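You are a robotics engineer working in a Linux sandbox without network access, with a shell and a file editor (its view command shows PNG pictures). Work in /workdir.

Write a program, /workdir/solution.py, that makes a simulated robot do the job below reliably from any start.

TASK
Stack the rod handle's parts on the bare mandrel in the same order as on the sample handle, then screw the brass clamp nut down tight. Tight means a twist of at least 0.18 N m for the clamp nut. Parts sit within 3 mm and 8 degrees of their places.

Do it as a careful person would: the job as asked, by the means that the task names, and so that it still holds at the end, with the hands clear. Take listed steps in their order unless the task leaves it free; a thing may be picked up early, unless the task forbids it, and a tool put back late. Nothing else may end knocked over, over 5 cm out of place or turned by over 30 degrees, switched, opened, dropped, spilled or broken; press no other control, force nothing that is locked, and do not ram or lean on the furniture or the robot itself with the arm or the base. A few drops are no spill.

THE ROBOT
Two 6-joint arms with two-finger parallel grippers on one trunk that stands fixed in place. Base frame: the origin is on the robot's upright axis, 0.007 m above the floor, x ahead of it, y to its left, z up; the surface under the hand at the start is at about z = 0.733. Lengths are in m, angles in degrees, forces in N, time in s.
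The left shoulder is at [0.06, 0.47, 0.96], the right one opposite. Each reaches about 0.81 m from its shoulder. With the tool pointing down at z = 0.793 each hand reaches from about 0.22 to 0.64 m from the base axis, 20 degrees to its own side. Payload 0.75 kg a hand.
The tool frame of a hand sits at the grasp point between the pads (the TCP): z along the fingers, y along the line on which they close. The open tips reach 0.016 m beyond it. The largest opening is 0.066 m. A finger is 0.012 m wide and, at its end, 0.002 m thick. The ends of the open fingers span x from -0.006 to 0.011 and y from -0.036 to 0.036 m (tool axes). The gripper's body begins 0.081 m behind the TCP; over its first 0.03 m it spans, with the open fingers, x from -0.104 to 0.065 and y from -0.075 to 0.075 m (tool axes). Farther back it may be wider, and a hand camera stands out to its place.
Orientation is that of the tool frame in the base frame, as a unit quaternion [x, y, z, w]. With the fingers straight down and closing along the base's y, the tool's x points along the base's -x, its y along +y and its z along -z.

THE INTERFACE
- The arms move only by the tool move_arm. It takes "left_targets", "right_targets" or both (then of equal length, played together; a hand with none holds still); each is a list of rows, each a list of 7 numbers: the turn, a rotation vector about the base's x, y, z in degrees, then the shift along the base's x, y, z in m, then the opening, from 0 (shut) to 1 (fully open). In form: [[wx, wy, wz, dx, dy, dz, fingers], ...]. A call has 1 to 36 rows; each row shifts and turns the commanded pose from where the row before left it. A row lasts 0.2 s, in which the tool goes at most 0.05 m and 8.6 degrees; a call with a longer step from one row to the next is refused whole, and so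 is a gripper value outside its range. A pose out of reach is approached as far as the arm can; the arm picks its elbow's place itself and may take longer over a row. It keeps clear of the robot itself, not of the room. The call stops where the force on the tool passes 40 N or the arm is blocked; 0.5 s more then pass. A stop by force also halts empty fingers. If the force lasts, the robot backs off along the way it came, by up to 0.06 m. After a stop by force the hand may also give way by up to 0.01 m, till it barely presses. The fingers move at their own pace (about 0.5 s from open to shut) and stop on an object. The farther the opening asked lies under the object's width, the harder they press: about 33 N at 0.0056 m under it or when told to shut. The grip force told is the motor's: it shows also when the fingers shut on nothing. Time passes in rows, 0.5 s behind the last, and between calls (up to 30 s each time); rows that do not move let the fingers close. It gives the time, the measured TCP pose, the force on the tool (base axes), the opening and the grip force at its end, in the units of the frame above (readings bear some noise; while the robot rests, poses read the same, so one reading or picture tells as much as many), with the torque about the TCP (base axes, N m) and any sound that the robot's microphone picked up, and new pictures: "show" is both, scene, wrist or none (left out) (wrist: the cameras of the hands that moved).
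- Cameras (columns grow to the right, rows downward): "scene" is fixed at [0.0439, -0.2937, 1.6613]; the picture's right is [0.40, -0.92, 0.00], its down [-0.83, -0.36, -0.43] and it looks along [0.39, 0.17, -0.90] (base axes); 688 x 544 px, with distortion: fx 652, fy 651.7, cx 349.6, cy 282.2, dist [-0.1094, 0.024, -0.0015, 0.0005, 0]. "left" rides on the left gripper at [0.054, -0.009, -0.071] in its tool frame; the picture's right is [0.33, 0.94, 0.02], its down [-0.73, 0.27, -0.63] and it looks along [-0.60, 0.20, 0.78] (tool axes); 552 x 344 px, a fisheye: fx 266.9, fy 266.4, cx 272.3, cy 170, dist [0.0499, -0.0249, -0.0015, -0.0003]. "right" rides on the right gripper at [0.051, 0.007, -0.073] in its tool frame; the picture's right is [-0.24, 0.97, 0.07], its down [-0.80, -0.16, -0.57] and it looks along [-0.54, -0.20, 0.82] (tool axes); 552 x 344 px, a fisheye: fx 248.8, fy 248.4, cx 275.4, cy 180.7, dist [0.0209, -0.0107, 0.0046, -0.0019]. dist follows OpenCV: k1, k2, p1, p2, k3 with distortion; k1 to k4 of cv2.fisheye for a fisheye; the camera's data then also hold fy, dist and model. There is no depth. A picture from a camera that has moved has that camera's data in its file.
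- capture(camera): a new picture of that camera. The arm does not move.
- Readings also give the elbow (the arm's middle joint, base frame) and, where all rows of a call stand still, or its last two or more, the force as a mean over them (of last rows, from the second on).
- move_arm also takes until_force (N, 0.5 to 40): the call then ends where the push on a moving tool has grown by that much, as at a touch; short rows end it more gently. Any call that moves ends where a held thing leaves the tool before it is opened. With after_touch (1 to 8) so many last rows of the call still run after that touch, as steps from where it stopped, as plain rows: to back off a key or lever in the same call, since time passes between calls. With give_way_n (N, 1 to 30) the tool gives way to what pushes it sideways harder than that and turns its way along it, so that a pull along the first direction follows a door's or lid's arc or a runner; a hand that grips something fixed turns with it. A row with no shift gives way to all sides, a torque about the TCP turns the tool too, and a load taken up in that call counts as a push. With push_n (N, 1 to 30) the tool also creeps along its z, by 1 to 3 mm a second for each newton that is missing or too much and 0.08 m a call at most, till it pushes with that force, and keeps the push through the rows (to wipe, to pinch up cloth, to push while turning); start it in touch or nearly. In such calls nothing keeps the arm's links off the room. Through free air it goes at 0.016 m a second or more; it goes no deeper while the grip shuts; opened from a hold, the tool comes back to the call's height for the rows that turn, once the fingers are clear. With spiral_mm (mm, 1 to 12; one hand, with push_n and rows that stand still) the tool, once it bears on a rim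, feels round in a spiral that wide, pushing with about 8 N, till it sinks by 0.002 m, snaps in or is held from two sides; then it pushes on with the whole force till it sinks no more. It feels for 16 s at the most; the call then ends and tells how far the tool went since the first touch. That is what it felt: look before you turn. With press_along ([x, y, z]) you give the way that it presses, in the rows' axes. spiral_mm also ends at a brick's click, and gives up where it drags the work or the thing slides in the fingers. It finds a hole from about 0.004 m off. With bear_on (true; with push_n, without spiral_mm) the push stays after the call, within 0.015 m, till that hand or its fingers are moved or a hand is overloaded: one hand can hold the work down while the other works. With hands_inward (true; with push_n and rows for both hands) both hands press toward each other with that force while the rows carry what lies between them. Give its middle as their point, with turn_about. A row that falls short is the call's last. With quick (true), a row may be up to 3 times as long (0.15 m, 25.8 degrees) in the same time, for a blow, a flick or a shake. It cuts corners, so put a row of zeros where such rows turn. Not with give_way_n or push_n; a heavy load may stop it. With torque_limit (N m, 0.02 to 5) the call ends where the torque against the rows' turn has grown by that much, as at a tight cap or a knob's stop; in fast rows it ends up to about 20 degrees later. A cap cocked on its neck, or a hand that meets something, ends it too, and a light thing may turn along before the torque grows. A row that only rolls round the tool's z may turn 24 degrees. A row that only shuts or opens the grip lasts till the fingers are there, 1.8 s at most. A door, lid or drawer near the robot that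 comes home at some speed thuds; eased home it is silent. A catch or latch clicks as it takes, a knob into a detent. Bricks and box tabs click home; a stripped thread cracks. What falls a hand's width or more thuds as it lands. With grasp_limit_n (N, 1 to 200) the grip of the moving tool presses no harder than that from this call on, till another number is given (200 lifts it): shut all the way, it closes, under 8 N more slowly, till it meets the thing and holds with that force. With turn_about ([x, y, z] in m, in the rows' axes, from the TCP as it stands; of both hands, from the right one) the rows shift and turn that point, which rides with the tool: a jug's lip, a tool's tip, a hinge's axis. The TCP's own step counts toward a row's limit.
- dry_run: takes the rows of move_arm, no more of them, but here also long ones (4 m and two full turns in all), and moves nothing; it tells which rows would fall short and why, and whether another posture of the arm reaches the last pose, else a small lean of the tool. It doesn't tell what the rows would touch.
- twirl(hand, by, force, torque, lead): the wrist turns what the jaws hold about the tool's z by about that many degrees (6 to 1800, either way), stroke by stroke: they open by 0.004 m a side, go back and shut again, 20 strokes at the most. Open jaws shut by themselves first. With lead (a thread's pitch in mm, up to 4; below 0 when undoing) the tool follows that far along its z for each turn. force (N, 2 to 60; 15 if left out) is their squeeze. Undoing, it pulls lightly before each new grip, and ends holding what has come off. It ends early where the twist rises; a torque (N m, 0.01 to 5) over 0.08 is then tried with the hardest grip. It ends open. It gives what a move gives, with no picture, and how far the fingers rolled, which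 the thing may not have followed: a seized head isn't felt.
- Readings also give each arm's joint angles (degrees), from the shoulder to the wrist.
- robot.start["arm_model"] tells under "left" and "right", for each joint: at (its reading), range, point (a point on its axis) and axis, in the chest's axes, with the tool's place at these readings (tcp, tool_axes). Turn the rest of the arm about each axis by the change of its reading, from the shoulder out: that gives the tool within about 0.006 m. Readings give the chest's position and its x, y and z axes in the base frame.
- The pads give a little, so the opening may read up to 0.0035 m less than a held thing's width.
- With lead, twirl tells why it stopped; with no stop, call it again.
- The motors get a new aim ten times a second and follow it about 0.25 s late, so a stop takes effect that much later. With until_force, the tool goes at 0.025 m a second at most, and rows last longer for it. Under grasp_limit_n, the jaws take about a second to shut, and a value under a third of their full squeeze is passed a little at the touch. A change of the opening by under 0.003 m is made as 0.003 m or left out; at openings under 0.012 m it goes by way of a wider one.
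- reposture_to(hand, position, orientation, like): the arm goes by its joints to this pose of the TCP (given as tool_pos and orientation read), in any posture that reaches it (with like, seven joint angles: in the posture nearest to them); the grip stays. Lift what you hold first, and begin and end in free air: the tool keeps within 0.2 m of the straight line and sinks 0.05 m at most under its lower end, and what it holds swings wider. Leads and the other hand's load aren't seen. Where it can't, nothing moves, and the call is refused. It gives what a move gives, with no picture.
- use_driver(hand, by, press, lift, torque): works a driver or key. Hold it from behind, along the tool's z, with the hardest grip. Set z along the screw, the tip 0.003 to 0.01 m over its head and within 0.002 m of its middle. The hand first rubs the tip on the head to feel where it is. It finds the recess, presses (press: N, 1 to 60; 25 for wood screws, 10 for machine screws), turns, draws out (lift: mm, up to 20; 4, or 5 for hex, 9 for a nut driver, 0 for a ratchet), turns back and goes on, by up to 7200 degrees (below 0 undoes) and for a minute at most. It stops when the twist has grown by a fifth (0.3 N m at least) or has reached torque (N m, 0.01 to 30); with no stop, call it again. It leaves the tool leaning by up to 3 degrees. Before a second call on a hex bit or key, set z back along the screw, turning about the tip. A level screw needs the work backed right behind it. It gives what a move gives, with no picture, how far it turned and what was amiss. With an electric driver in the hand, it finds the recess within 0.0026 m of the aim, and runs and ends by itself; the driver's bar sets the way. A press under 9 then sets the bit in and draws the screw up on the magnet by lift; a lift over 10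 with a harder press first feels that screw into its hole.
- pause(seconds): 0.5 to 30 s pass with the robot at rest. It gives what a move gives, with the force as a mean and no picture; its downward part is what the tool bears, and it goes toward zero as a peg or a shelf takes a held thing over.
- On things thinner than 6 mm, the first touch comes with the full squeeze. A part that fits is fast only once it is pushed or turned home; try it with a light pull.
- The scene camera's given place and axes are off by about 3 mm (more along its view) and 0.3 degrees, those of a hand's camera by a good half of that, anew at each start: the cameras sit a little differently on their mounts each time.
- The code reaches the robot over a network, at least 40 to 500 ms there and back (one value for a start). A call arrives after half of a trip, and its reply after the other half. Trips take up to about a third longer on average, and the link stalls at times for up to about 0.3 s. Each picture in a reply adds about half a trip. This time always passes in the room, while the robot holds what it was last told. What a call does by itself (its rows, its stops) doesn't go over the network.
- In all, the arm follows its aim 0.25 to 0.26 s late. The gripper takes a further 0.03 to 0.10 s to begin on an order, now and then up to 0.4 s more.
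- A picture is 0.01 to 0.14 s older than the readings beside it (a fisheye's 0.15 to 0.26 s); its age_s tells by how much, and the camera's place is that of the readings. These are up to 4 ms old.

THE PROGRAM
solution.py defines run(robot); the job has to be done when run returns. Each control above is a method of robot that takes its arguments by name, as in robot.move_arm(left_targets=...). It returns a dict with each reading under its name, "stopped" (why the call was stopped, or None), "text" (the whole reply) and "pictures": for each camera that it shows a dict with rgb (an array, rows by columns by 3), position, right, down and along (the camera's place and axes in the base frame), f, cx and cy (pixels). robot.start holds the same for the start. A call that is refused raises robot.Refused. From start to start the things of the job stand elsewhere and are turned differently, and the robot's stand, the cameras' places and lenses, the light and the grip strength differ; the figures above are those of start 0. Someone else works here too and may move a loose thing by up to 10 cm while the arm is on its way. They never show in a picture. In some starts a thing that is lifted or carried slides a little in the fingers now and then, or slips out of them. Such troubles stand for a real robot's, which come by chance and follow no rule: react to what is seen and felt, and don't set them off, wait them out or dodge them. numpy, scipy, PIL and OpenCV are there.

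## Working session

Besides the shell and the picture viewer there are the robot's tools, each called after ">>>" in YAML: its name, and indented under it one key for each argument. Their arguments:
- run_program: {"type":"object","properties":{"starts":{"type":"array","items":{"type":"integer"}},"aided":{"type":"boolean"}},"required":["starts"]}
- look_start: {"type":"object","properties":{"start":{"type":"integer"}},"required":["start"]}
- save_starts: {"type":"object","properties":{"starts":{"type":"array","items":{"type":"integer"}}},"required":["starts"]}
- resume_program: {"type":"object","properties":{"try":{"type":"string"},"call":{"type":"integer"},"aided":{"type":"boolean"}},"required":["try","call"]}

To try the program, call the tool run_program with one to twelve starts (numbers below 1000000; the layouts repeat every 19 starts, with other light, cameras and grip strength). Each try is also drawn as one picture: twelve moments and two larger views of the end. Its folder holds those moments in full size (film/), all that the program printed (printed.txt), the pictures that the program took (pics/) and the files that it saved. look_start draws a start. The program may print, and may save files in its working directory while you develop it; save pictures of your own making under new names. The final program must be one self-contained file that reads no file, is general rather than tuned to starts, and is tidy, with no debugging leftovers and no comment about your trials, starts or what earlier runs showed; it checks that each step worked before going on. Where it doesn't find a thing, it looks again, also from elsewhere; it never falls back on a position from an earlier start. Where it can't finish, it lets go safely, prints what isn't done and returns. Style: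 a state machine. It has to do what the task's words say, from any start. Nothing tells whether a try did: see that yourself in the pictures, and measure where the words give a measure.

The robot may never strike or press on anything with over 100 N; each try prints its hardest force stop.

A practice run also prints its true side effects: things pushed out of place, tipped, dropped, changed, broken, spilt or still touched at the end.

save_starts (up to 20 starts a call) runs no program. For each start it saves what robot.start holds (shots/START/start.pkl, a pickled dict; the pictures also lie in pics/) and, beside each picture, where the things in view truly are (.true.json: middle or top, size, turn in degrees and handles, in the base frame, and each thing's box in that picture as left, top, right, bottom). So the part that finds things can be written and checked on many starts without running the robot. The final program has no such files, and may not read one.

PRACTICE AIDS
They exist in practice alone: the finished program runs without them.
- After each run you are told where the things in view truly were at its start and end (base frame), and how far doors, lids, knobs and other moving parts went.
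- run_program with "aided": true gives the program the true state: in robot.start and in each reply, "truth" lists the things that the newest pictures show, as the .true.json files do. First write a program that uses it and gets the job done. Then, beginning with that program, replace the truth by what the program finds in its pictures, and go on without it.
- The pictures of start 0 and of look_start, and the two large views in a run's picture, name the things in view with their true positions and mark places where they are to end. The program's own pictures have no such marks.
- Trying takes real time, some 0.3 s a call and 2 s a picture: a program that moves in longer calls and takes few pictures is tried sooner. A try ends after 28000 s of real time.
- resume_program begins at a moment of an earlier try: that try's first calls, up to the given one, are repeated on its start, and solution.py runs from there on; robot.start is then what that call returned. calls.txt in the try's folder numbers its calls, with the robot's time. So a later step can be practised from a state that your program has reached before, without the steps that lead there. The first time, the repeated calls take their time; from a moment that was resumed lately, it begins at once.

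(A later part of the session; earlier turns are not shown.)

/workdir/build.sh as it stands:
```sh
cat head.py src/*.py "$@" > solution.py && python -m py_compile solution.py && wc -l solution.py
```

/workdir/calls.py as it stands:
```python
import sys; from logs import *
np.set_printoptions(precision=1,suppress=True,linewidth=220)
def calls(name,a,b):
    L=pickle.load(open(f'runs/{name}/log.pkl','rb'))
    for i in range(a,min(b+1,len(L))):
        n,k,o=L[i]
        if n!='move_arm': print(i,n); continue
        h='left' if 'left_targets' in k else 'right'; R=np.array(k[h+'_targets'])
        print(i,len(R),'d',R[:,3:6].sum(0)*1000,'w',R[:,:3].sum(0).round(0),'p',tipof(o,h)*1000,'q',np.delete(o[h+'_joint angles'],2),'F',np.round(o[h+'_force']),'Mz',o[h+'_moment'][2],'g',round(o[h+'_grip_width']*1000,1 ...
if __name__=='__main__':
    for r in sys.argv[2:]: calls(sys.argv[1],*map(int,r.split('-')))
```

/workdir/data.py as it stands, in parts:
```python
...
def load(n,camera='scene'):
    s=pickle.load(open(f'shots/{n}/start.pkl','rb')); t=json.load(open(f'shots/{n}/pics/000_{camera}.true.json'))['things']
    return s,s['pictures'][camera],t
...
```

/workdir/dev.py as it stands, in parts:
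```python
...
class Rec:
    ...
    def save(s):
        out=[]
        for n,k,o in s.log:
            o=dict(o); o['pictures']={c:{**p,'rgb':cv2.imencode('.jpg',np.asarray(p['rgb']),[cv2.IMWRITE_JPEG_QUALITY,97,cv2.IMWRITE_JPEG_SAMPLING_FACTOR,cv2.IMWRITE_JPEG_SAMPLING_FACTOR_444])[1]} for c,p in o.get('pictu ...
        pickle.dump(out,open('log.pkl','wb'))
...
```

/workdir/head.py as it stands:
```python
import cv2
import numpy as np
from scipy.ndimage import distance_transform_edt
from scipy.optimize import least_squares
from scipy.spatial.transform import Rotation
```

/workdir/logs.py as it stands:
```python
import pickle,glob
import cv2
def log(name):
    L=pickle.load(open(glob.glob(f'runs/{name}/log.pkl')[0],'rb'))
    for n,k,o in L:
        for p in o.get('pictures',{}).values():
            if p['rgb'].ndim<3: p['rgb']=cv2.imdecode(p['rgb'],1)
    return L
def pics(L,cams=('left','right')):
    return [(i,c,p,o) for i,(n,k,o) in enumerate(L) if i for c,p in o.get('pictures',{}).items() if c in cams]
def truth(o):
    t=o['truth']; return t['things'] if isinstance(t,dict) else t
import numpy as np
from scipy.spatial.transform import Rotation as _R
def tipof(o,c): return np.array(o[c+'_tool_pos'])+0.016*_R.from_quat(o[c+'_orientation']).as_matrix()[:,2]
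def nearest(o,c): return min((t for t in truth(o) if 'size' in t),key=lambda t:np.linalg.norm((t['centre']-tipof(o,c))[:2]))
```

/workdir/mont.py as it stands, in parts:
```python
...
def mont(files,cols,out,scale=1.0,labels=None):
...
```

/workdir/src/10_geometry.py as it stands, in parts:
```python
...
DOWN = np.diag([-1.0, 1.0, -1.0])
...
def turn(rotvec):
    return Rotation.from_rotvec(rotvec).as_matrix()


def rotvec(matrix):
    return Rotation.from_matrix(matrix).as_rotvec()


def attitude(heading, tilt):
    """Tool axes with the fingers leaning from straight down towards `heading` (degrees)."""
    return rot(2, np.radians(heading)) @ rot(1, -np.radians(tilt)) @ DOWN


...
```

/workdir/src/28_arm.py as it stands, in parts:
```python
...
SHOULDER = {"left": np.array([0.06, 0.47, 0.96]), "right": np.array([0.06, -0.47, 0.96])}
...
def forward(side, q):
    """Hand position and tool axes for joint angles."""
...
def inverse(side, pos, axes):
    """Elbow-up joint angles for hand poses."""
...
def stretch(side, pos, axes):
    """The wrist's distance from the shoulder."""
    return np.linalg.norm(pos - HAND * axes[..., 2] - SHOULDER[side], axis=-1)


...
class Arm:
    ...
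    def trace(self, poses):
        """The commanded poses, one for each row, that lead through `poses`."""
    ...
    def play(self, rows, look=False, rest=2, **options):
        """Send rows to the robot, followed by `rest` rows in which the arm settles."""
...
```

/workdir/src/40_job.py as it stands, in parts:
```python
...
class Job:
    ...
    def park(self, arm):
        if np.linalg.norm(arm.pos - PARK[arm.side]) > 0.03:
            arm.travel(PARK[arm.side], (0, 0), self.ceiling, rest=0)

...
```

```bash
cd /workdir && sed -n 120,200p runs/016_start0/printed.txt; python - <<'E'
from logs import *; from mont import mont
L=log('016_start0'); P=pics(L)
print([p[0] for p in P])
sel=[P[i] for i in (2,6,7,8,9,10)]
mont([p[2]['rgb'][...,::-1] for p in sel],2,'v/a.png',1.3,[p[0] for p in sel])
E
```

```text
   above [ 0.35  0.1  -0.69]
   long cork 1 IN [  0.04   0.62 -15.59]
-> check_stack 229 [('long cork grip', [0.766, 0.811])]
burl ring [-80.  10.]
   part [ -0.04  -4.9  -75.92] [ 0.18 -0.36] 1.0 0.92
   part [  1.09  -2.81 -24.12] [ 0.2  -0.89] 0.97 0.92
   part [ 0.86  2.44 -5.81] [-0.56 -0.63] 0.95 0.9
   touch [ 0.91 -1.55  2.8 ] 0.005996299183359971
   held [ 1.25 -0.27  2.86] [-0.18  0.12] 0.82 0.0246
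   held [ 0.7  -0.24  3.63] [1.52 0.67] 0.82 0.0246
   tip [ 0.59 -0.15 -0.  ] 0.57
   above [-0.04 -0.57 -1.09]
   burl ring 0 STOPPED [ 0.06 -0.51 -1.17]
   held [ 1.1  -0.39  3.62] [2.68 1.04] 0.76 0.0246
   tip [-1.5   0.07 -0.  ] 0.49
   gauge [ 8.11  0.52 -1.19] 0.0062231332240453244 0.9004085670340588
   held [ 1.71 -0.09  2.23] [4.03 3.13] 0.79 0.0246
   tip [ 0.95  0.32 -0.  ] 0.48
   above [-0.34 -0.04  0.57]
   burl ring 1 IN [-0.88  0.   -8.73]
-> check_stack 260 [('burl ring', [0.811, 0.822])]
red ring [82. 10.]
   part [  7.03   9.74 -83.83] [-0.58 -0.31] 0.86 0.89
   part [ -2.54  -6.24 -12.61] [-1.19 -0.65] 0.95 0.94
   part [ 2.2   2.25 -5.  ] [-1.43  0.98] 0.92 0.92
Traceback (most recent call last):
  File "solution.py", line 864, in run
    while callable(state): state=state()
                                 ~~~~~^^
  File "solution.py", line 755, in grasp
    arm.sink(self.grasp_point(arm, foot) - 0.01 * UP)
    ~~~~~~~~^^^^^^^^^^^^^^^^^^^^^^^^^^^^^^^^^^^^^^^^^
  File "solution.py", line 521, in sink
    self.go(at_height(spot, before - strain - step))
    ~~~~~~~^^^^^^^^^^^^^^^^^^^^^^^^^^^^^^^^^^^^^^^^^
  File "solution.py", line 503, in go
    self.play(rows, **options)
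    ~~~~~~~~~^^^^^^^^^^^^^^^^^
  File "solution.py", line 491, in play
    raise Halted(self.reply["stopped"])
<run_path>.Halted: stopped in row 3 (right hand): the force on the tool passed its limit at 40 N (the readings are from after the stop); the commanded pose is now the measured one
[4, 5, 6, 7, 8, 9, 10, 11, 12, 15, 16, 24, 34, 44, 50, 57, 63, 72, 73, 74, 75, 79, 80, 87, 95, 103, 110, 117, 124, 131, 139, 147, 153, 162, 170, 176, 183, 191, 193, 194, 195, 196, 202, 203, 211, 217, 229, 230, 231, 232, 236, 237, 246, 252, 260, 261, 262, 263]
```

View /workdir/v/a.png

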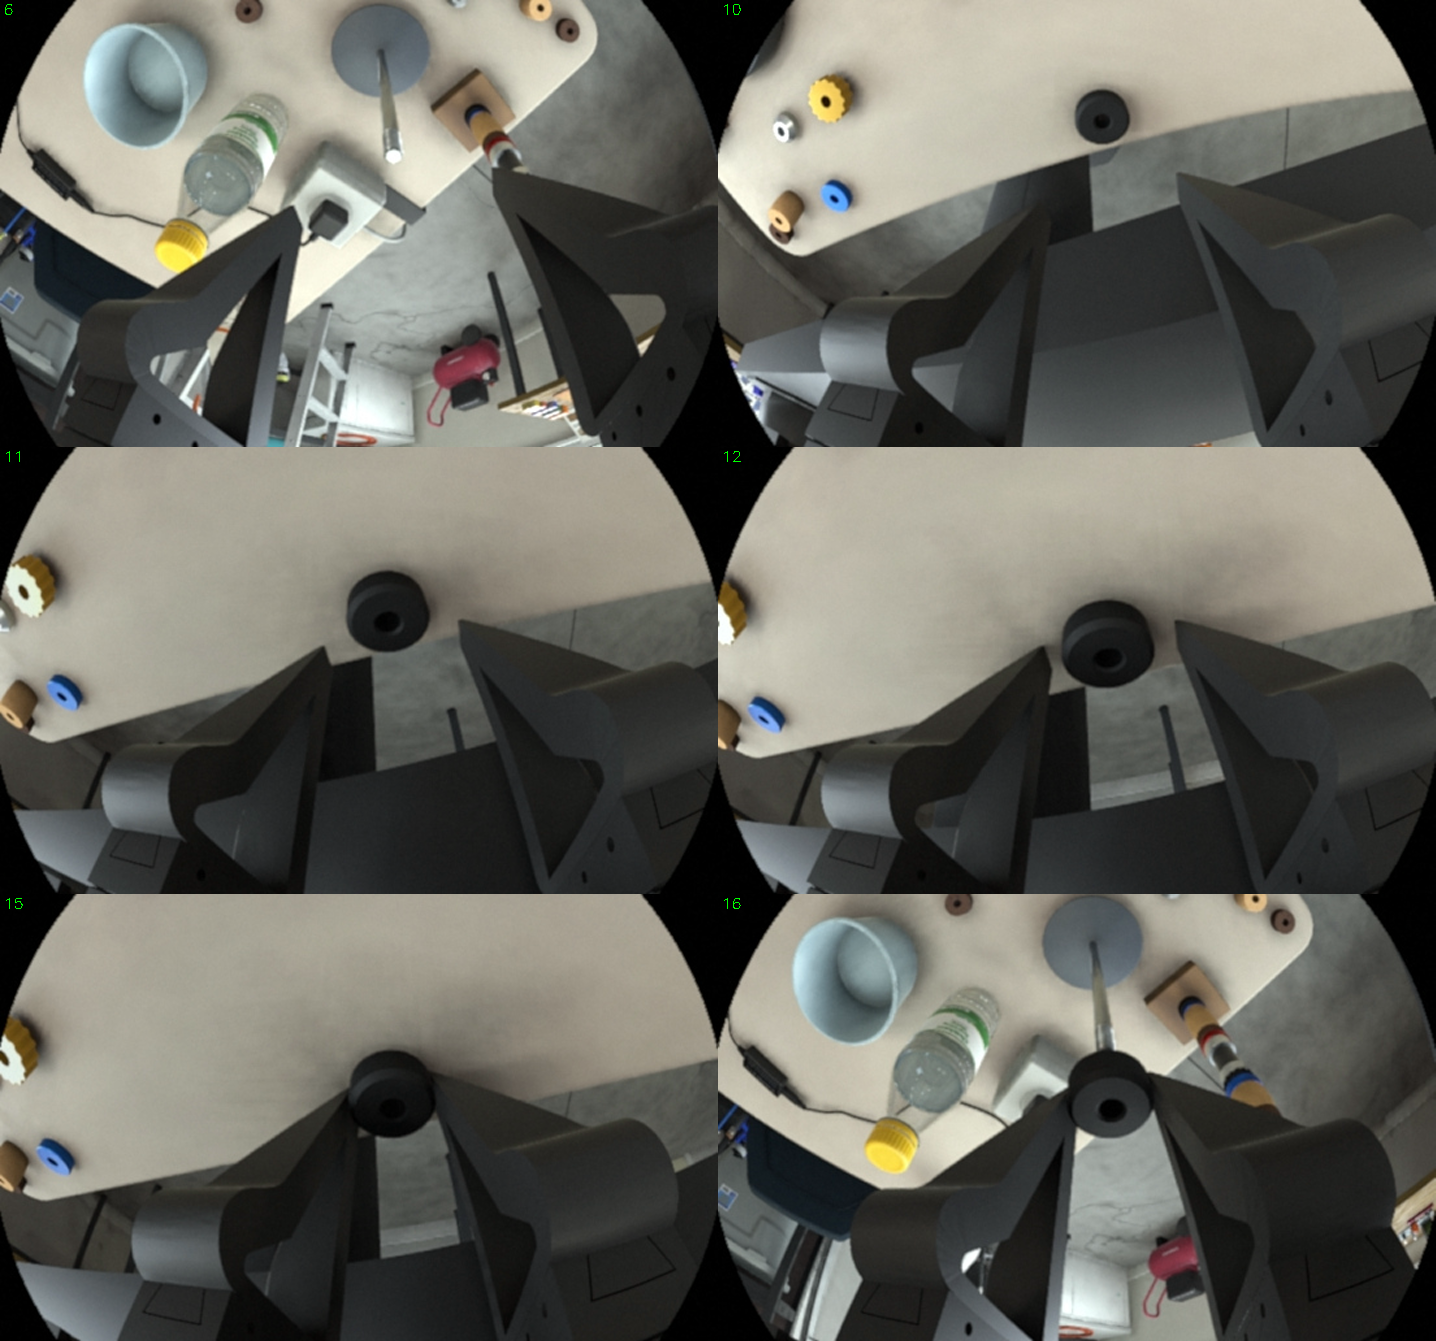

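```bash
cd /workdir && cat > t6.py <<'E'
import sys
from logs import *; from lib import *
np.set_printoptions(precision=2,suppress=True,linewidth=220)
def lags(name,h):
    L=pickle.load(open(f'runs/{name}/log.pkl','rb'))
    o=L[0][2]; p=np.array(o[h+'_tool_pos']); R=DOWN.copy()
    out=[]; qa0=None
    for i,(n,k,o) in enumerate(L):
        if n!='move_arm' or h+'_targets' not in k: continue
        for r in k[h+'_targets']:
            p=p+r[3:6]; R=turn(np.radians(r[:3]))@R
        if o['stopped']: break
        qa=np.degrees(inverse(h,p+0.016*R[:,2],R))
        qm=np.delete(o[h+'_joint angles'],2)*(np.array([-1,1,1,-1,1,-1]) if h=='left' else 1)
        out.append((i,qm,qa-qm))
    return out
if __name__=='__main__':
    L=pickle.load(open('runs/016_start0/log.pkl','rb')); o=L[6][2]
    print({k:v for k,v in o.items() if k.startswith('right')}); print({k:v for k,v in o['pictures']['right'].items() if k!='rgb'})
    for name,h in (('016_start0','right'),('014_start2','left'),('014_start2','right'),('014_start8','left'),('014_start8','right'),('014_start10','right'),('015_start1','right')):
        X=lags(name,h); D=np.array([x[2] for x in X])
        print(name,h,len(D),np.percentile(D,3,0),np.percentile(D,97,0))
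    for i,q,d in lags('016_start0','right')[:45]: print(i,q,d)
E
python t6.py
```

```text
{'right_tool_pos': [0.4171, -0.0347, 1.0022], 'right_orientation': [-0.426, 0.902, 0.059, 0.035], 'right_force': [6.0, 5.9, 2.9], 'right_mean force': [5.12, 5.96, 3.24], 'right_moment': [-0.15, 0.1, 0.03], 'right_grip_width': 0.0659, 'right_finger_force': 0.0, 'right_joint angles': [49.0, 42.5, 0.0, 36.1, 4.6, 95.0, -0.9], 'right_elbow': [0.222, -0.2842, 1.1407], "right joints allow a turn about the tool's z of": [170.0, -170.0]}
{'position': array([ 0.38, -0.08,  1.07]), 'right': array([-0.59,  0.81,  0.04]), 'down': array([0.63, 0.43, 0.65]), 'along': array([ 0.5 ,  0.4 , -0.76]), 'f': 248.8, 'cx': 275.4, 'cy': 180.7, 'fy': 248.4, 'dist': array([ 0.02, -0.01,  0.  , -0.  ]), 'model': 'fisheye', 'age_s': 0.18}
016_start0 right 262 [-0.14 -3.52 -0.96 -0.48 -2.3  -0.25] [ 0.48  1.4   2.92  0.55 -0.53  0.47]
014_start2 left 15 [-0.72 -1.77  0.32 -1.63 -2.83 -1.04] [-0.05  1.9   2.44  0.96 -1.78  1.53]
014_start2 right 1 [ 0.03 -1.19  1.7  -0.3  -1.61  0.13] [ 0.03 -1.19  1.7  -0.3  -1.61  0.13]
014_start8 left 19 [-0.29 -2.34 -0.49 -0.75 -1.81 -0.38] [ 0.63  1.61  1.41  0.45 -0.67  0.98]
014_start8 right 1 [ 0.95 -0.7   1.63 -0.6  -1.93  0.95] [ 0.95 -0.7   1.63 -0.6  -1.93  0.95]
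014_start10 right 25 [-0.31 -1.24 -0.72 -0.22 -1.75 -0.57] [ 0.25  0.51  1.57  0.4  -0.38  0.4 ]
015_start1 right 19 [ 0.02 -1.74 -0.83 -0.52 -0.85  0.13] [ 0.37  0.3   0.93 -0.26  0.08  0.64]
2 [-21.2 -31.  118.7   0.3  92.9 -21.4] [-0.23 -1.32  1.55 -0.3  -0.83 -0.03]
4 [50.  40.8 37.3  0.6 93.4 -1.7] [ 0.03 -0.37  1.15 -0.35 -1.28  0.16]
5 [52.8 43.2 30.5  0.2 97.9  1.1] [ 0.14 -0.68  1.12 -0.41 -1.04  0.21]
6 [49.  42.5 36.1  4.6 95.  -0.9] [ 0.08 -1.49  1.07 -0.37 -0.83  0.13]
7 [46.5 42.7 37.2  4.9 94.1 -3.4] [ 0.11 -1.71  1.13 -0.35 -0.9   0.11]
8 [51.5 42.3 38.3  4.4 93.6  1.4] [ 0.38 -1.57  0.34 -0.56 -0.81  0.48]
9 [49.1 42.4 39.   4.6 92.8 -0.9] [ 0.14 -1.79  0.91 -0.4  -0.98  0.1 ]
10 [  51.9   15.1  118.3   16.4   55.1 -129.6] [ 0.22  0.37  1.43  0.55 -2.52 -0.31]
11 [  53.    23.7  120.8   19.7   44.2 -133.1] [ 0.17  0.53  1.21  0.77 -2.29 -0.77]
12 [  52.3   27.1  119.6   20.9   43.6 -135.6] [-0.14  1.28 -0.15  0.82 -2.01 -0.5 ]
13 [  52.3   27.2  119.5   20.9   43.7 -135.7] [ 0.1   1.77 -0.28  1.04 -2.49 -0.44]
14 [  52.3   27.2  119.5   21.1   43.7 -135.9] [ 0.1   2.35 -0.48  1.01 -2.85 -0.45]
15 [  52.5   27.6  118.8   21.6   43.2 -136.1] [-0.1   1.95  0.22  0.51 -2.35 -0.25]
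16 [48.9 41.6 38.8  5.3 92.5 -1. ] [ 0.12 -0.7   0.82 -0.51 -1.16  0.11]
17 [48.9 41.6 39.4  5.2 91.7 -1. ] [ 0.45 -0.23  0.46 -0.45 -1.1   0.37]
18 [49.  41.8 39.4  5.2 91.6 -1. ] [ 0.47 -0.33  0.87 -0.47 -1.52  0.45]
19 [49.  42.  39.4  5.2 91.1 -1. ] [ 0.54 -0.58  1.45 -0.48 -1.54  0.47]
20 [49.1 41.9 40.   5.2 91.1 -1. ] [ 0.44 -1.11  1.23 -0.48 -1.3   0.49]
21 [49.1 42.  40.3  5.2 90.5 -1. ] [ 0.16 -0.97  1.51 -0.44 -1.49  0.15]
22 [49.1 42.  40.3  5.2 90.5 -1. ] [ 0.13 -1.36  2.05 -0.44 -1.64  0.11]
23 [ 49.   43.7  28.3   5.2 100.5  -0.5] [ 0.22 -1.91  3.39 -0.38 -2.17  0.39]
24 [49.1 43.6 31.6  5.2 99.4 -0.3] [ 0.43 -3.88  3.52 -0.44 -2.44  0.38]
25 [48.9 42.6 37.1  5.2 95.3 -0.7] [ 0.31 -3.96  2.89 -0.43 -2.1   0.15]
26 [48.9 42.2 38.7  5.2 94.  -0.7] [ 0.61 -3.77  2.64 -0.47 -1.96  0.35]
27 [49.1 41.9 40.   5.2 93.1 -0.7] [ 0.47 -3.5   1.98 -0.48 -1.67  0.36]
28 [49.1 41.9 40.7  5.2 92.3 -0.8] [ 0.17 -3.34  1.86 -0.44 -1.59  0.11]
29 [49.1 41.9 41.   5.2 91.9 -0.8] [ 0.08 -3.37  2.13 -0.43 -1.71 -0.03]
30 [49.1 41.5 42.3  5.2 91.1 -1. ] [-0.02 -3.2   1.59 -0.41 -1.44  0.02]
31 [49.  41.3 42.5  5.2 90.7 -1.2] [ 0.02 -2.93  1.97 -0.41 -1.67  0.12]
32 [49.  40.6 44.   5.2 89.4 -1.2] [ 0.02 -2.38  1.2  -0.4  -0.95  0.06]
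33 [ 49.   44.   27.9   5.3 100.6  -0.3] [ 0.26 -1.97  3.12 -0.48 -1.85  0.27]
34 [49.  43.8 31.7  5.2 99.5 -0.4] [ 0.28 -3.95  2.63 -0.4  -1.86  0.29]
35 [49.  43.7 35.4  5.2 95.4 -0.4] [ 0.38 -3.5   2.92 -0.45 -2.11  0.03]
36 [49.2 43.6 35.9  5.2 95.  -0.4] [ 0.28 -3.47  3.01 -0.47 -2.22  0.08]
37 [49.1 43.6 36.7  5.2 94.4 -0.6] [ 0.09 -3.66  2.77 -0.43 -1.97 -0.03]
38 [49.1 43.4 38.1  5.2 93.5 -0.8] [ 0.05 -3.51  1.94 -0.42 -1.59  0.08]
39 [49.1 43.4 38.5  5.2 93.  -0.8] [ 0.34 -3.43  2.13 -0.46 -1.78  0.31]
40 [49.1 43.  39.5  5.2 92.3 -0.8] [ 0.24 -3.15  1.7  -0.45 -1.52  0.18]
41 [49.1 42.8 40.   5.2 91.9 -0.8] [ 0.08 -2.92  1.78 -0.43 -1.71 -0.03]
42 [49.1 42.7 40.1  5.2 91.5 -0.9] [ 0.04 -2.8   2.26 -0.42 -1.91 -0.02]
43 [ 49.   43.   29.3   5.2 100.7  -0.2] [ 0.39 -1.4   1.51 -0.39 -1.31  0.35]
44 [49.1 42.7 33.3  5.2 98.9 -0.2] [ 0.36 -3.3   1.86 -0.43 -1.67  0.23]
45 [49.2 42.6 37.5  5.2 94.5 -0.5] [-0.   -3.3   2.37 -0.43 -1.83 -0.1 ]
46 [49.2 41.9 41.3  5.2 91.8 -0.8] [-0.07 -3.58  2.27 -0.42 -1.84 -0.1 ]
47 [49.2 41.5 42.1  5.2 91.  -0.9] [-0.15 -3.16  2.04 -0.41 -1.63 -0.12]
```

```bash
cd /workdir && cat > t7.py <<'E'
from t6 import *
def torques(o,h):
    q=np.radians(np.delete(o[h+'_joint angles'],2)*(np.array([-1,1,1,-1,1,-1]) if h=='left' else 1))
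    F=np.array(o.get(h+'_mean force',o[h+'_force'])); M=np.array(o[h+'_moment']); p,R=forward(h,q); p=p-0.016*R[:,2]; t=[]
    for i in range(6):
        p2,R2=forward(h,q+1e-6*np.eye(6)[i]); p2=p2-0.016*R2[:,2]
        t.append(-((p2-p)@F+rotvec(R2@R.T)@M)/1e-6)
    return np.array(t)
if __name__=='__main__':
    L=pickle.load(open('runs/016_start0/log.pkl','rb'))
    for i,q,d in lags('016_start0','right')[:42]:
        o=L[i][2]; R=Rotation.from_quat(o['right_orientation']).as_matrix()
        qi=np.degrees(inverse('right',tipof(o,'right'),R))
        print(i,q[[1,2,4]],'ik-q',(qi-q)[[1,2,4]],'lag',d[[0,1,2,3,4]],'tau',torques(o,'right')[:5])
E
python t7.py
```

```text
2 [-31.  118.7  92.9] ik-q [-0.02  0.01 -0.1 ] lag [-0.23 -1.32  1.55 -0.3  -0.83] tau [-0.16  0.27  1.82 -0.13  1.12]
4 [40.8 37.3 93.4] ik-q [-0.07  0.24 -0.16] lag [ 0.03 -0.37  1.15 -0.35 -1.28] tau [-0.17  1.41  1.09 -0.09  0.34]
5 [43.2 30.5 97.9] ik-q [-0.24  0.58 -0.36] lag [ 0.14 -0.68  1.12 -0.41 -1.04] tau [-0.17 -1.74 -2.88 -0.09 -2.57]
6 [42.5 36.1 95. ] ik-q [-0.06  0.15 -0.12] lag [ 0.08 -1.49  1.07 -0.37 -0.83] tau [ 0.07  1.31  1.93 -0.02  1.45]
7 [42.7 37.2 94.1] ik-q [-0.12  0.13 -0.13] lag [ 0.11 -1.71  1.13 -0.35 -0.9 ] tau [-0.16  1.46  2.08 -0.08  1.49]
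8 [42.3 38.3 93.6] ik-q [-0.04 -0.01 -0.05] lag [ 0.38 -1.57  0.34 -0.56 -0.81] tau [ 0.16  0.98  1.93 -0.04  1.62]
9 [42.4 39.  92.8] ik-q [-0.01  0.16 -0.16] lag [ 0.14 -1.79  0.91 -0.4  -0.98] tau [0.34 0.91 2.12 0.1  1.85]
10 [ 15.1 118.3  55.1] ik-q [ 0.   -0.   -0.01] lag [ 0.22  0.37  1.43  0.55 -2.52] tau [-0.11  1.    0.93 -0.13 -0.07]
11 [ 23.7 120.8  44.2] ik-q [ 0.1  -0.06  0.07] lag [ 0.17  0.53  1.21  0.77 -2.29] tau [ 0.12  0.92  0.79 -0.1  -0.03]
12 [ 27.1 119.6  43.6] ik-q [ 0.02 -0.01  0.07] lag [-0.14  1.28 -0.15  0.82 -2.01] tau [-0.52  1.76 -2.84  0.12 -2.1 ]
13 [ 27.2 119.5  43.7] ik-q [-0.04  0.04 -0.  ] lag [ 0.1   1.77 -0.28  1.04 -2.49] tau [-0.12  4.4  -3.38  0.28 -3.4 ]
14 [ 27.2 119.5  43.7] ik-q [-0.02  0.   -0.05] lag [ 0.1   2.35 -0.48  1.01 -2.85] tau [-0.15  5.83 -4.47  0.28 -4.43]
15 [ 27.6 118.8  43.2] ik-q [-0.03 -0.03  0.04] lag [-0.1   1.95  0.22  0.51 -2.35] tau [-1.29  4.97 -1.04 -0.38 -2.45]
16 [41.6 38.8 92.5] ik-q [-0.03  0.07 -0.05] lag [ 0.12 -0.7   0.82 -0.51 -1.16] tau [ 0.15  1.37  1.57 -0.05  0.91]
17 [41.6 39.4 91.7] ik-q [-0.03  0.03 -0.07] lag [ 0.45 -0.23  0.46 -0.45 -1.1 ] tau [ 0.06  1.39  1.4  -0.05  0.7 ]
18 [41.8 39.4 91.6] ik-q [ 0.05 -0.15  0.07] lag [ 0.47 -0.33  0.87 -0.47 -1.52] tau [-0.19  0.22 -0.84 -0.08 -1.2 ]
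19 [42.  39.4 91.1] ik-q [-0.1   0.07 -0.1 ] lag [ 0.54 -0.58  1.45 -0.48 -1.54] tau [-0.    0.31 -0.36 -0.01 -0.72]
20 [41.9 40.  91.1] ik-q [ 0.05 -0.03  0.02] lag [ 0.44 -1.11  1.23 -0.48 -1.3 ] tau [0.27 1.33 1.57 0.02 0.91]
21 [42.  40.3 90.5] ik-q [ 0.03 -0.15  0.1 ] lag [ 0.16 -0.97  1.51 -0.44 -1.49] tau [ 0.01  1.25  1.42 -0.06  0.77]
22 [42.  40.3 90.5] ik-q [ 0.05 -0.19  0.12] lag [ 0.13 -1.36  2.05 -0.44 -1.64] tau [ 0.08  1.09  1.22 -0.05  0.69]
23 [ 43.7  28.3 100.5] ik-q [-0.03  0.04  0.01] lag [ 0.22 -1.91  3.39 -0.38 -2.17] tau [-0.01 -1.27 -2.55  0.07 -2.6 ]
24 [43.6 31.6 99.4] ik-q [ 0.01 -0.08 -0.03] lag [ 0.43 -3.88  3.52 -0.44 -2.44] tau [0.21 1.15 2.4  0.01 2.29]
25 [42.6 37.1 95.3] ik-q [ 0.07 -0.17  0.03] lag [ 0.31 -3.96  2.89 -0.43 -2.1 ] tau [ 0.3   1.2   3.18 -0.02  3.02]
26 [42.2 38.7 94. ] ik-q [ 0.12 -0.17  0.08] lag [ 0.61 -3.77  2.64 -0.47 -1.96] tau [0.34 1.2  3.19 0.01 2.93]
27 [41.9 40.  93.1] ik-q [-0.   -0.04 -0.04] lag [ 0.47 -3.5   1.98 -0.48 -1.67] tau [ 0.48  1.17  3.25 -0.    2.94]
28 [41.9 40.7 92.3] ik-q [-0.15  0.25 -0.23] lag [ 0.17 -3.34  1.86 -0.44 -1.59] tau [ 0.32  1.22  3.25 -0.06  2.92]
29 [41.9 41.  91.9] ik-q [ 0.01  0.02 -0.05] lag [ 0.08 -3.37  2.13 -0.43 -1.71] tau [ 0.03  1.29  3.22 -0.12  2.81]
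30 [41.5 42.3 91.1] ik-q [-0.03 -0.04 -0.04] lag [-0.02 -3.2   1.59 -0.41 -1.44] tau [ 0.13  1.37  3.37 -0.09  2.89]
31 [41.3 42.5 90.7] ik-q [ 0.08 -0.05  0.01] lag [ 0.02 -2.93  1.97 -0.41 -1.67] tau [-0.21  2.09  3.52 -0.23  2.6 ]
32 [40.6 44.  89.4] ik-q [-0.06  0.04 -0.06] lag [ 0.02 -2.38  1.2  -0.4  -0.95] tau [-0.19  2.59  4.18 -0.2   3.  ]
33 [ 44.   27.9 100.6] ik-q [ 0.06 -0.12  0.06] lag [ 0.26 -1.97  3.12 -0.48 -1.85] tau [ 0.16 -1.38 -2.51  0.15 -2.48]
34 [43.8 31.7 99.5] ik-q [-0.24  0.44 -0.33] lag [ 0.28 -3.95  2.63 -0.4  -1.86] tau [0.27 1.33 2.9  0.01 2.82]
35 [43.7 35.4 95.4] ik-q [-0.04  0.01  0.03] lag [ 0.38 -3.5   2.92 -0.45 -2.11] tau [ 0.33  1.29  2.83 -0.05  2.6 ]
36 [43.6 35.9 95. ] ik-q [ 0.11 -0.11 -0.  ] lag [ 0.28 -3.47  3.01 -0.47 -2.22] tau [ 0.3   0.99  2.49 -0.    2.38]
37 [43.6 36.7 94.4] ik-q [-0.07  0.27 -0.15] lag [ 0.09 -3.66  2.77 -0.43 -1.97] tau [0.29 1.3  3.05 0.   2.8 ]
38 [43.4 38.1 93.5] ik-q [-0.12  0.19 -0.15] lag [ 0.05 -3.51  1.94 -0.42 -1.59] tau [ 0.34  1.39  3.3  -0.05  2.97]
39 [43.4 38.5 93. ] ik-q [-0.09  0.04 -0.08] lag [ 0.34 -3.43  2.13 -0.46 -1.78] tau [0.45 0.99 2.81 0.03 2.63]
40 [43.  39.5 92.3] ik-q [-0.02  0.08 -0.09] lag [ 0.24 -3.15  1.7  -0.45 -1.52] tau [ 0.23  1.06  2.89 -0.04  2.68]
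41 [42.8 40.  91.9] ik-q [-0.03 -0.03 -0.02] lag [ 0.08 -2.92  1.78 -0.43 -1.71] tau [ 0.12  2.09  3.51 -0.08  2.68]
42 [42.7 40.1 91.5] ik-q [-0.15  0.29 -0.17] lag [ 0.04 -2.8   2.26 -0.42 -1.91] tau [-0.1   1.26  2.32 -0.13  1.84]
43 [ 43.   29.3 100.7] ik-q [-0.03  0.09 -0.17] lag [ 0.39 -1.4   1.51 -0.39 -1.31] tau [ 0.42 -0.92 -2.2   0.22 -2.3 ]
44 [42.7 33.3 98.9] ik-q [-0.   -0.09  0.08] lag [ 0.36 -3.3   1.86 -0.43 -1.67] tau [ 0.35  1.25  2.92 -0.    2.82]
```

```bash
cd /workdir && python calls.py 016_start0 4-9 16-45; python - <<'E'
import pickle
L=pickle.load(open('runs/016_start0/log.pkl','rb'))
print(L[23][2]['text']); print(L[23][1]); print(L[20][1])
E
```

```text
4 18 d [186.  503.2 -46.1] w [ 4. -8. 52.] p [422.7 -34.9 996.2] q [50.  40.8 37.3  0.6 93.4 -1.7] F [3. 2. 3.] Mz 0.02 g 65.9 
5 4 d [-20.7  17.7  15.2] w [0. 0. 0.] p [ 403.4  -17.5 1008.1] q [52.8 43.2 30.5  0.2 97.9  1.1] F [ -8. -10.  -5.] Mz 0.02 g 65.9 
6 6 d [ 15.  -17.4 -14.2] w [ 2.  4. -1.] p [417.3 -32.5 986.4] q [49.  42.5 36.1  4.6 95.  -0.9] F [6. 6. 3.] Mz 0.03 g 65.9 
7 3 d [ 17.9 -14.7  -5.9] w [0. 0. 0.] p [435.7 -47.5 979.4] q [46.5 42.7 37.2  4.9 94.1 -3.4] F [5. 6. 4.] Mz 0.03 g 65.9 
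8 4 d [-37.9  31.5   0.9] w [0. 0. 0.] p [398.1 -18.5 977.2] q [51.5 42.3 38.3  4.4 93.6  1.4] F [5. 5. 2.] Mz 0.03 g 65.9 
9 4 d [ 19.5 -15.2  -5.4] w [0. 0. 0.] p [416.8 -31.9 971.6] q [49.1 42.4 39.   4.6 92.8 -0.9] F [5. 7. 3.] Mz -0.01 g 65.9 
16 31 d [194.8 145.1 256.5] w [ -10.    2. -120.] p [416.9 -30.2 981.6] q [48.9 41.6 38.8  5.3 92.5 -1. ] F [3. 4. 3.] Mz 0.01 g 24.6 
17 3 d [-0.9  3.6 -5.7] w [0. 0. 0.] p [418.  -29.3 978.8] q [48.9 41.6 39.4  5.2 91.7 -1. ] F [3. 2. 3.] Mz -0.01 g 24.6 
18 3 d [-0.4  1.3 -3. ] w [0. 0. 0.] p [417.9 -28.6 977. ] q [49.  41.8 39.4  5.2 91.6 -1. ] F [-3. -4.  0.] Mz 0.0 g 24.6 
19 3 d [-0.3  0.6 -2.5] w [0. 0. 0.] p [418.7 -26.8 975.6] q [49.  42.  39.4  5.2 91.1 -1. ] F [1. 1. 2.] Mz 0.05 g 24.6 
20 3 d [-1.5 -1.7  3.9] w [0. 0. 0.] p [417.  -27.9 972.3] q [49.1 41.9 40.   5.2 91.1 -1. ] F [4. 4. 3.] Mz 0.05 g 24.6 
21 3 d [ 2.9 -0.7 -5.2] w [0. 0. 0.] p [418.1 -27.  970.7] q [49.1 42.  40.3  5.2 90.5 -1. ] F [3. 3. 3.] Mz 0.01 g 24.6 
22 3 d [-0.6 -1.1  0.8] w [0. 0. 0.] p [418.2 -27.  970.7] q [49.1 42.  40.3  5.2 90.5 -1. ] F [2. 2. 2.] Mz -0.01 g 24.6 
23 2 d [-4.1 -4.9 43.8] w [0. 0. 0.] p [ 415.4  -32.4 1015.6] q [ 49.   43.7  28.3   5.2 100.5  -0.5] F [ -8. -10.  -4.] Mz 0.01 g 24.6 
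24 3 d [-5.3 -1.8  1.9] w [0. 0. 0.] p [412.2 -33.6 999.3] q [49.1 43.6 31.6  5.2 99.4 -0.3] F [10. 10.  4.] Mz 0.03 g 24.6 
25 3 d [  2.8  -1.2 -14.9] w [0. 0. 0.] p [413.8 -34.1 980.4] q [48.9 42.6 37.1  5.2 95.3 -0.7] F [10. 12.  4.] Mz 0.0 g 24.6 
26 3 d [-1.8  2.1 -5. ] w [0. 0. 0.] p [413.7 -34.  975.4] q [48.9 42.2 38.7  5.2 94.  -0.7] F [10. 12.  3.] Mz 0.0 g 24.6 
27 3 d [-0.2  0.7 -3. ] w [0. 0. 0.] p [412.3 -33.5 972. ] q [49.1 41.9 40.   5.2 93.1 -0.7] F [11. 12.  4.] Mz 0.0 g 24.6 
28 3 d [ 2.9 -0.9 -4.5] w [0. 0. 0.] p [412.7 -32.9 968.3] q [49.1 41.9 40.7  5.2 92.3 -0.8] F [10. 12.  3.] Mz -0.03 g 24.6 
29 3 d [ 0.9 -0.3 -2.6] w [0. 0. 0.] p [413.1 -32.4 966.5] q [49.1 41.9 41.   5.2 91.9 -0.8] F [ 9. 11.  3.] Mz 0.03 g 24.6 
30 3 d [ 0.4 -0.9 -1.8] w [0. 0. 0.] p [412.7 -33.4 964.2] q [49.1 41.5 42.3  5.2 91.1 -1. ] F [10. 12.  4.] Mz -0.02 g 24.6 
31 3 d [ 0.8  0.2 -3.6] w [0. 0. 0.] p [413.6 -33.1 964.1] q [49.  41.3 42.5  5.2 90.7 -1.2] F [ 8. 11.  5.] Mz -0.02 g 24.6 
32 3 d [-0.1 -0.2 -2.4] w [0. 0. 0.] p [413.6 -33.2 964.1] q [49.  40.6 44.   5.2 89.4 -1.2] F [10. 12.  5.] Mz 0.05 g 24.6 
33 2 d [-0.6  2.8 37.1] w [0. 0. 0.] p [ 415.6  -31.3 1014.7] q [ 49.   44.   27.9   5.3 100.6  -0.3] F [ -8. -10.  -4.] Mz -0.01 g 24.6 
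34 3 d [-3.7 -4.   3.6] w [0. 0. 0.] p [412.5 -34.9 996.5] q [49.  43.8 31.7  5.2 99.5 -0.4] F [11. 13.  5.] Mz 0.06 g 24.6 
35 3 d [  3.5   5.6 -23.6] w [0. 0. 0.] p [416.  -30.5 978.9] q [49.  43.7 35.4  5.2 95.4 -0.4] F [10. 11.  3.] Mz 0.02 g 24.6 
36 3 d [-0.5  0.8 -2.3] w [0. 0. 0.] p [415.1 -29.  976.5] q [49.2 43.6 35.9  5.2 95.  -0.4] F [5. 6. 1.] Mz -0.01 g 24.6 
37 3 d [ 1.9 -2.  -1.1] w [0. 0. 0.] p [415.  -29.7 972. ] q [49.1 43.6 36.7  5.2 94.4 -0.6] F [10. 12.  3.] Mz 0.03 g 24.6 
38 3 d [ 0.5  0.  -2.5] w [0. 0. 0.] p [415.4 -30.7 967.5] q [49.1 43.4 38.1  5.2 93.5 -0.8] F [10. 12.  3.] Mz -0.04 g 24.6 
39 3 d [-1.5  2.4 -3.8] w [0. 0. 0.] p [415.5 -29.6 966. ] q [49.1 43.4 38.5  5.2 93.  -0.8] F [ 7. 10.  3.] Mz 0.02 g 24.6 
40 3 d [ 0.7 -0.6 -1.8] w [0. 0. 0.] p [414.9 -29.8 963.8] q [49.1 43.  39.5  5.2 92.3 -0.8] F [ 8. 10.  2.] Mz 0.01 g 24.6 
41 3 d [ 1.5 -0.5 -3.3] w [0. 0. 0.] p [414.9 -29.7 963.8] q [49.1 42.8 40.   5.2 91.9 -0.8] F [ 9. 11.  5.] Mz 0.02 g 24.6 
42 3 d [ 0.6  0.1 -3.2] w [0. 0. 0.] p [415.8 -29.5 963.8] q [49.1 42.7 40.1  5.2 91.5 -0.9] F [5. 6. 1.] Mz -0.02 g 24.6 
43 2 d [-5.5 -2.8 43.1] w [0. 0. 0.] p [ 412.8  -34.2 1016.6] q [ 49.   43.   29.3   5.2 100.7  -0.2] F [ -7. -10.  -4.] Mz 0.01 g 24.6 
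44 3 d [-3.1 -2.7 -1.6] w [0. 0. 0.] p [409.9 -36.  999.1] q [49.1 42.7 33.3  5.2 98.9 -0.2] F [11. 12.  4.] Mz 0.02 g 24.6 
45 3 d [  5.2   2.3 -23.1] w [0. 0. 0.] p [413.2 -31.5 978.8] q [49.2 42.6 37.5  5.2 94.5 -0.5] F [ 9. 11.  3.] Mz -0.03 g 24.6 
time_s: 56.4
left_tool_pos: [0.2397, 0.5382, 1.0629]
left_orientation: [0.001, 1.0, -0.005, -0.003]
left_force: [2.1, 0.7, 0.5]
left_moment: [0.0, -0.07, 0.04]
left_grip_width: 0.0659
left_finger_force: 0.0
left_joint angles: [-21.2, -31.4, 0.0, 118.4, 0.4, 93.5, -21.3]
left_elbow: [-0.038, 0.432, 1.2469]
right_tool_pos: [0.4151, -0.0349, 1.0314]
right_orientation: [-0.427, 0.901, 0.068, 0.041]
right_force: [-8.4, -10.3, -4.2]
right_moment: [0.11, -0.09, 0.01]
right_grip_width: 0.0246
right_finger_force: 33.0
right_joint angles: [49.0, 43.7, 0.0, 28.3, 5.2, 100.5, -0.5]
right_elbow: [0.2241, -0.2809, 1.1359]
right joints allow a turn about the tool's z of: [170.0, -170.0]
chest position: [-0.0001, -0.0001, 0.96]
chest axes: [[1.0, 0.0, 0.0], [0.0, 1.0, 0.0], [0.0, 0.0, 1.0]]
{'right_targets': [[0.0, 0.0, 0.0, -0.0020334987434412755, -0.002453252744843877, 0.021890426066271673, 0.0], [0.0, 0.0, 0.0, -0.0020334987434412755, -0.002453252744843877, 0.021890426066271562, 0.0]]}
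{'right_targets': [[0.0, 0.0, 0.0, -0.0014506080007460342, -0.0016723581399936648, 0.003902418571350652, 0.0], [0.0, 0.0, 0.0, 0.0, 0.0, 0.0, 0.0], [0.0, 0.0, 0.0, 0.0, 0.0, 0.0, 0.0]]}
```

```bash
cd /workdir && cat > exp.py <<'E'
def run(robot):
    r=Rec(robot); j=Job(r)
    try:
        for side,L,tilt in (('right',0.59,10),('left',0.575,15),('right',0.5,0)):
            a=j.arms[side]; j.park(a)
            x=0.3
            while stretch(side,SHOULDER[side]+[x,0,0.02],attitude(0,tilt))<L: x+=0.001
            p=SHOULDER[side]+[x,0,0.02]; q=inverse(side,p,attitude(0,tilt))
            def to(qq,n=1,**k):
                q0=inverse(side,a.aim,a.aim_axes); b=a.pos; qb=a.q
                a.play([forward(side,q0+(qq-q0)*i/n) for i in range(1,n+1)],**k)
                return (a.pos-b)*1000
            def bend(i,d):
                qq=inverse(side,a.aim,a.aim_axes); qq[i]+=np.radians(d); return to(qq,int(abs(d))+1)
            qa=q+np.radians([1,-10,-2,1,1,0]); pa,Ra=forward(side,qa)
            a.play(a.trace([(pa,Ra,0.04)]),rest=0)
            to(q+np.radians([0,-5,0,0,0,0]),5)
            print(side,L,'arrive',np.degrees(a.q-q))
            print('q2',*[bend(1,d).round(1) for d in (1,2,1,.5,.3,.3,.2,.2,.2,.2,.2)])
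            print('q5',np.array([bend(4,d)[0] for d in [-.2]*4+[.2]*6+[-.2]*5+[.8,-.8,.6,.1,.1]]).round(1))
            print('q4',np.array([bend(3,d)[1] for d in [-.2]*3+[.2]*5+[-.2]*4+[.8,-.8,.6,.1,.1]]).round(1))
            print('q2',*[bend(1,d).round(1) for d in (.2,.2,.2,-1,-1,-1,-1,-1,1,1,1,1,1)])
            print(np.degrees(a.q-q))
    finally: r.save()
E
sh build.sh dev.py exp.py
```

```text
863 solution.py
```

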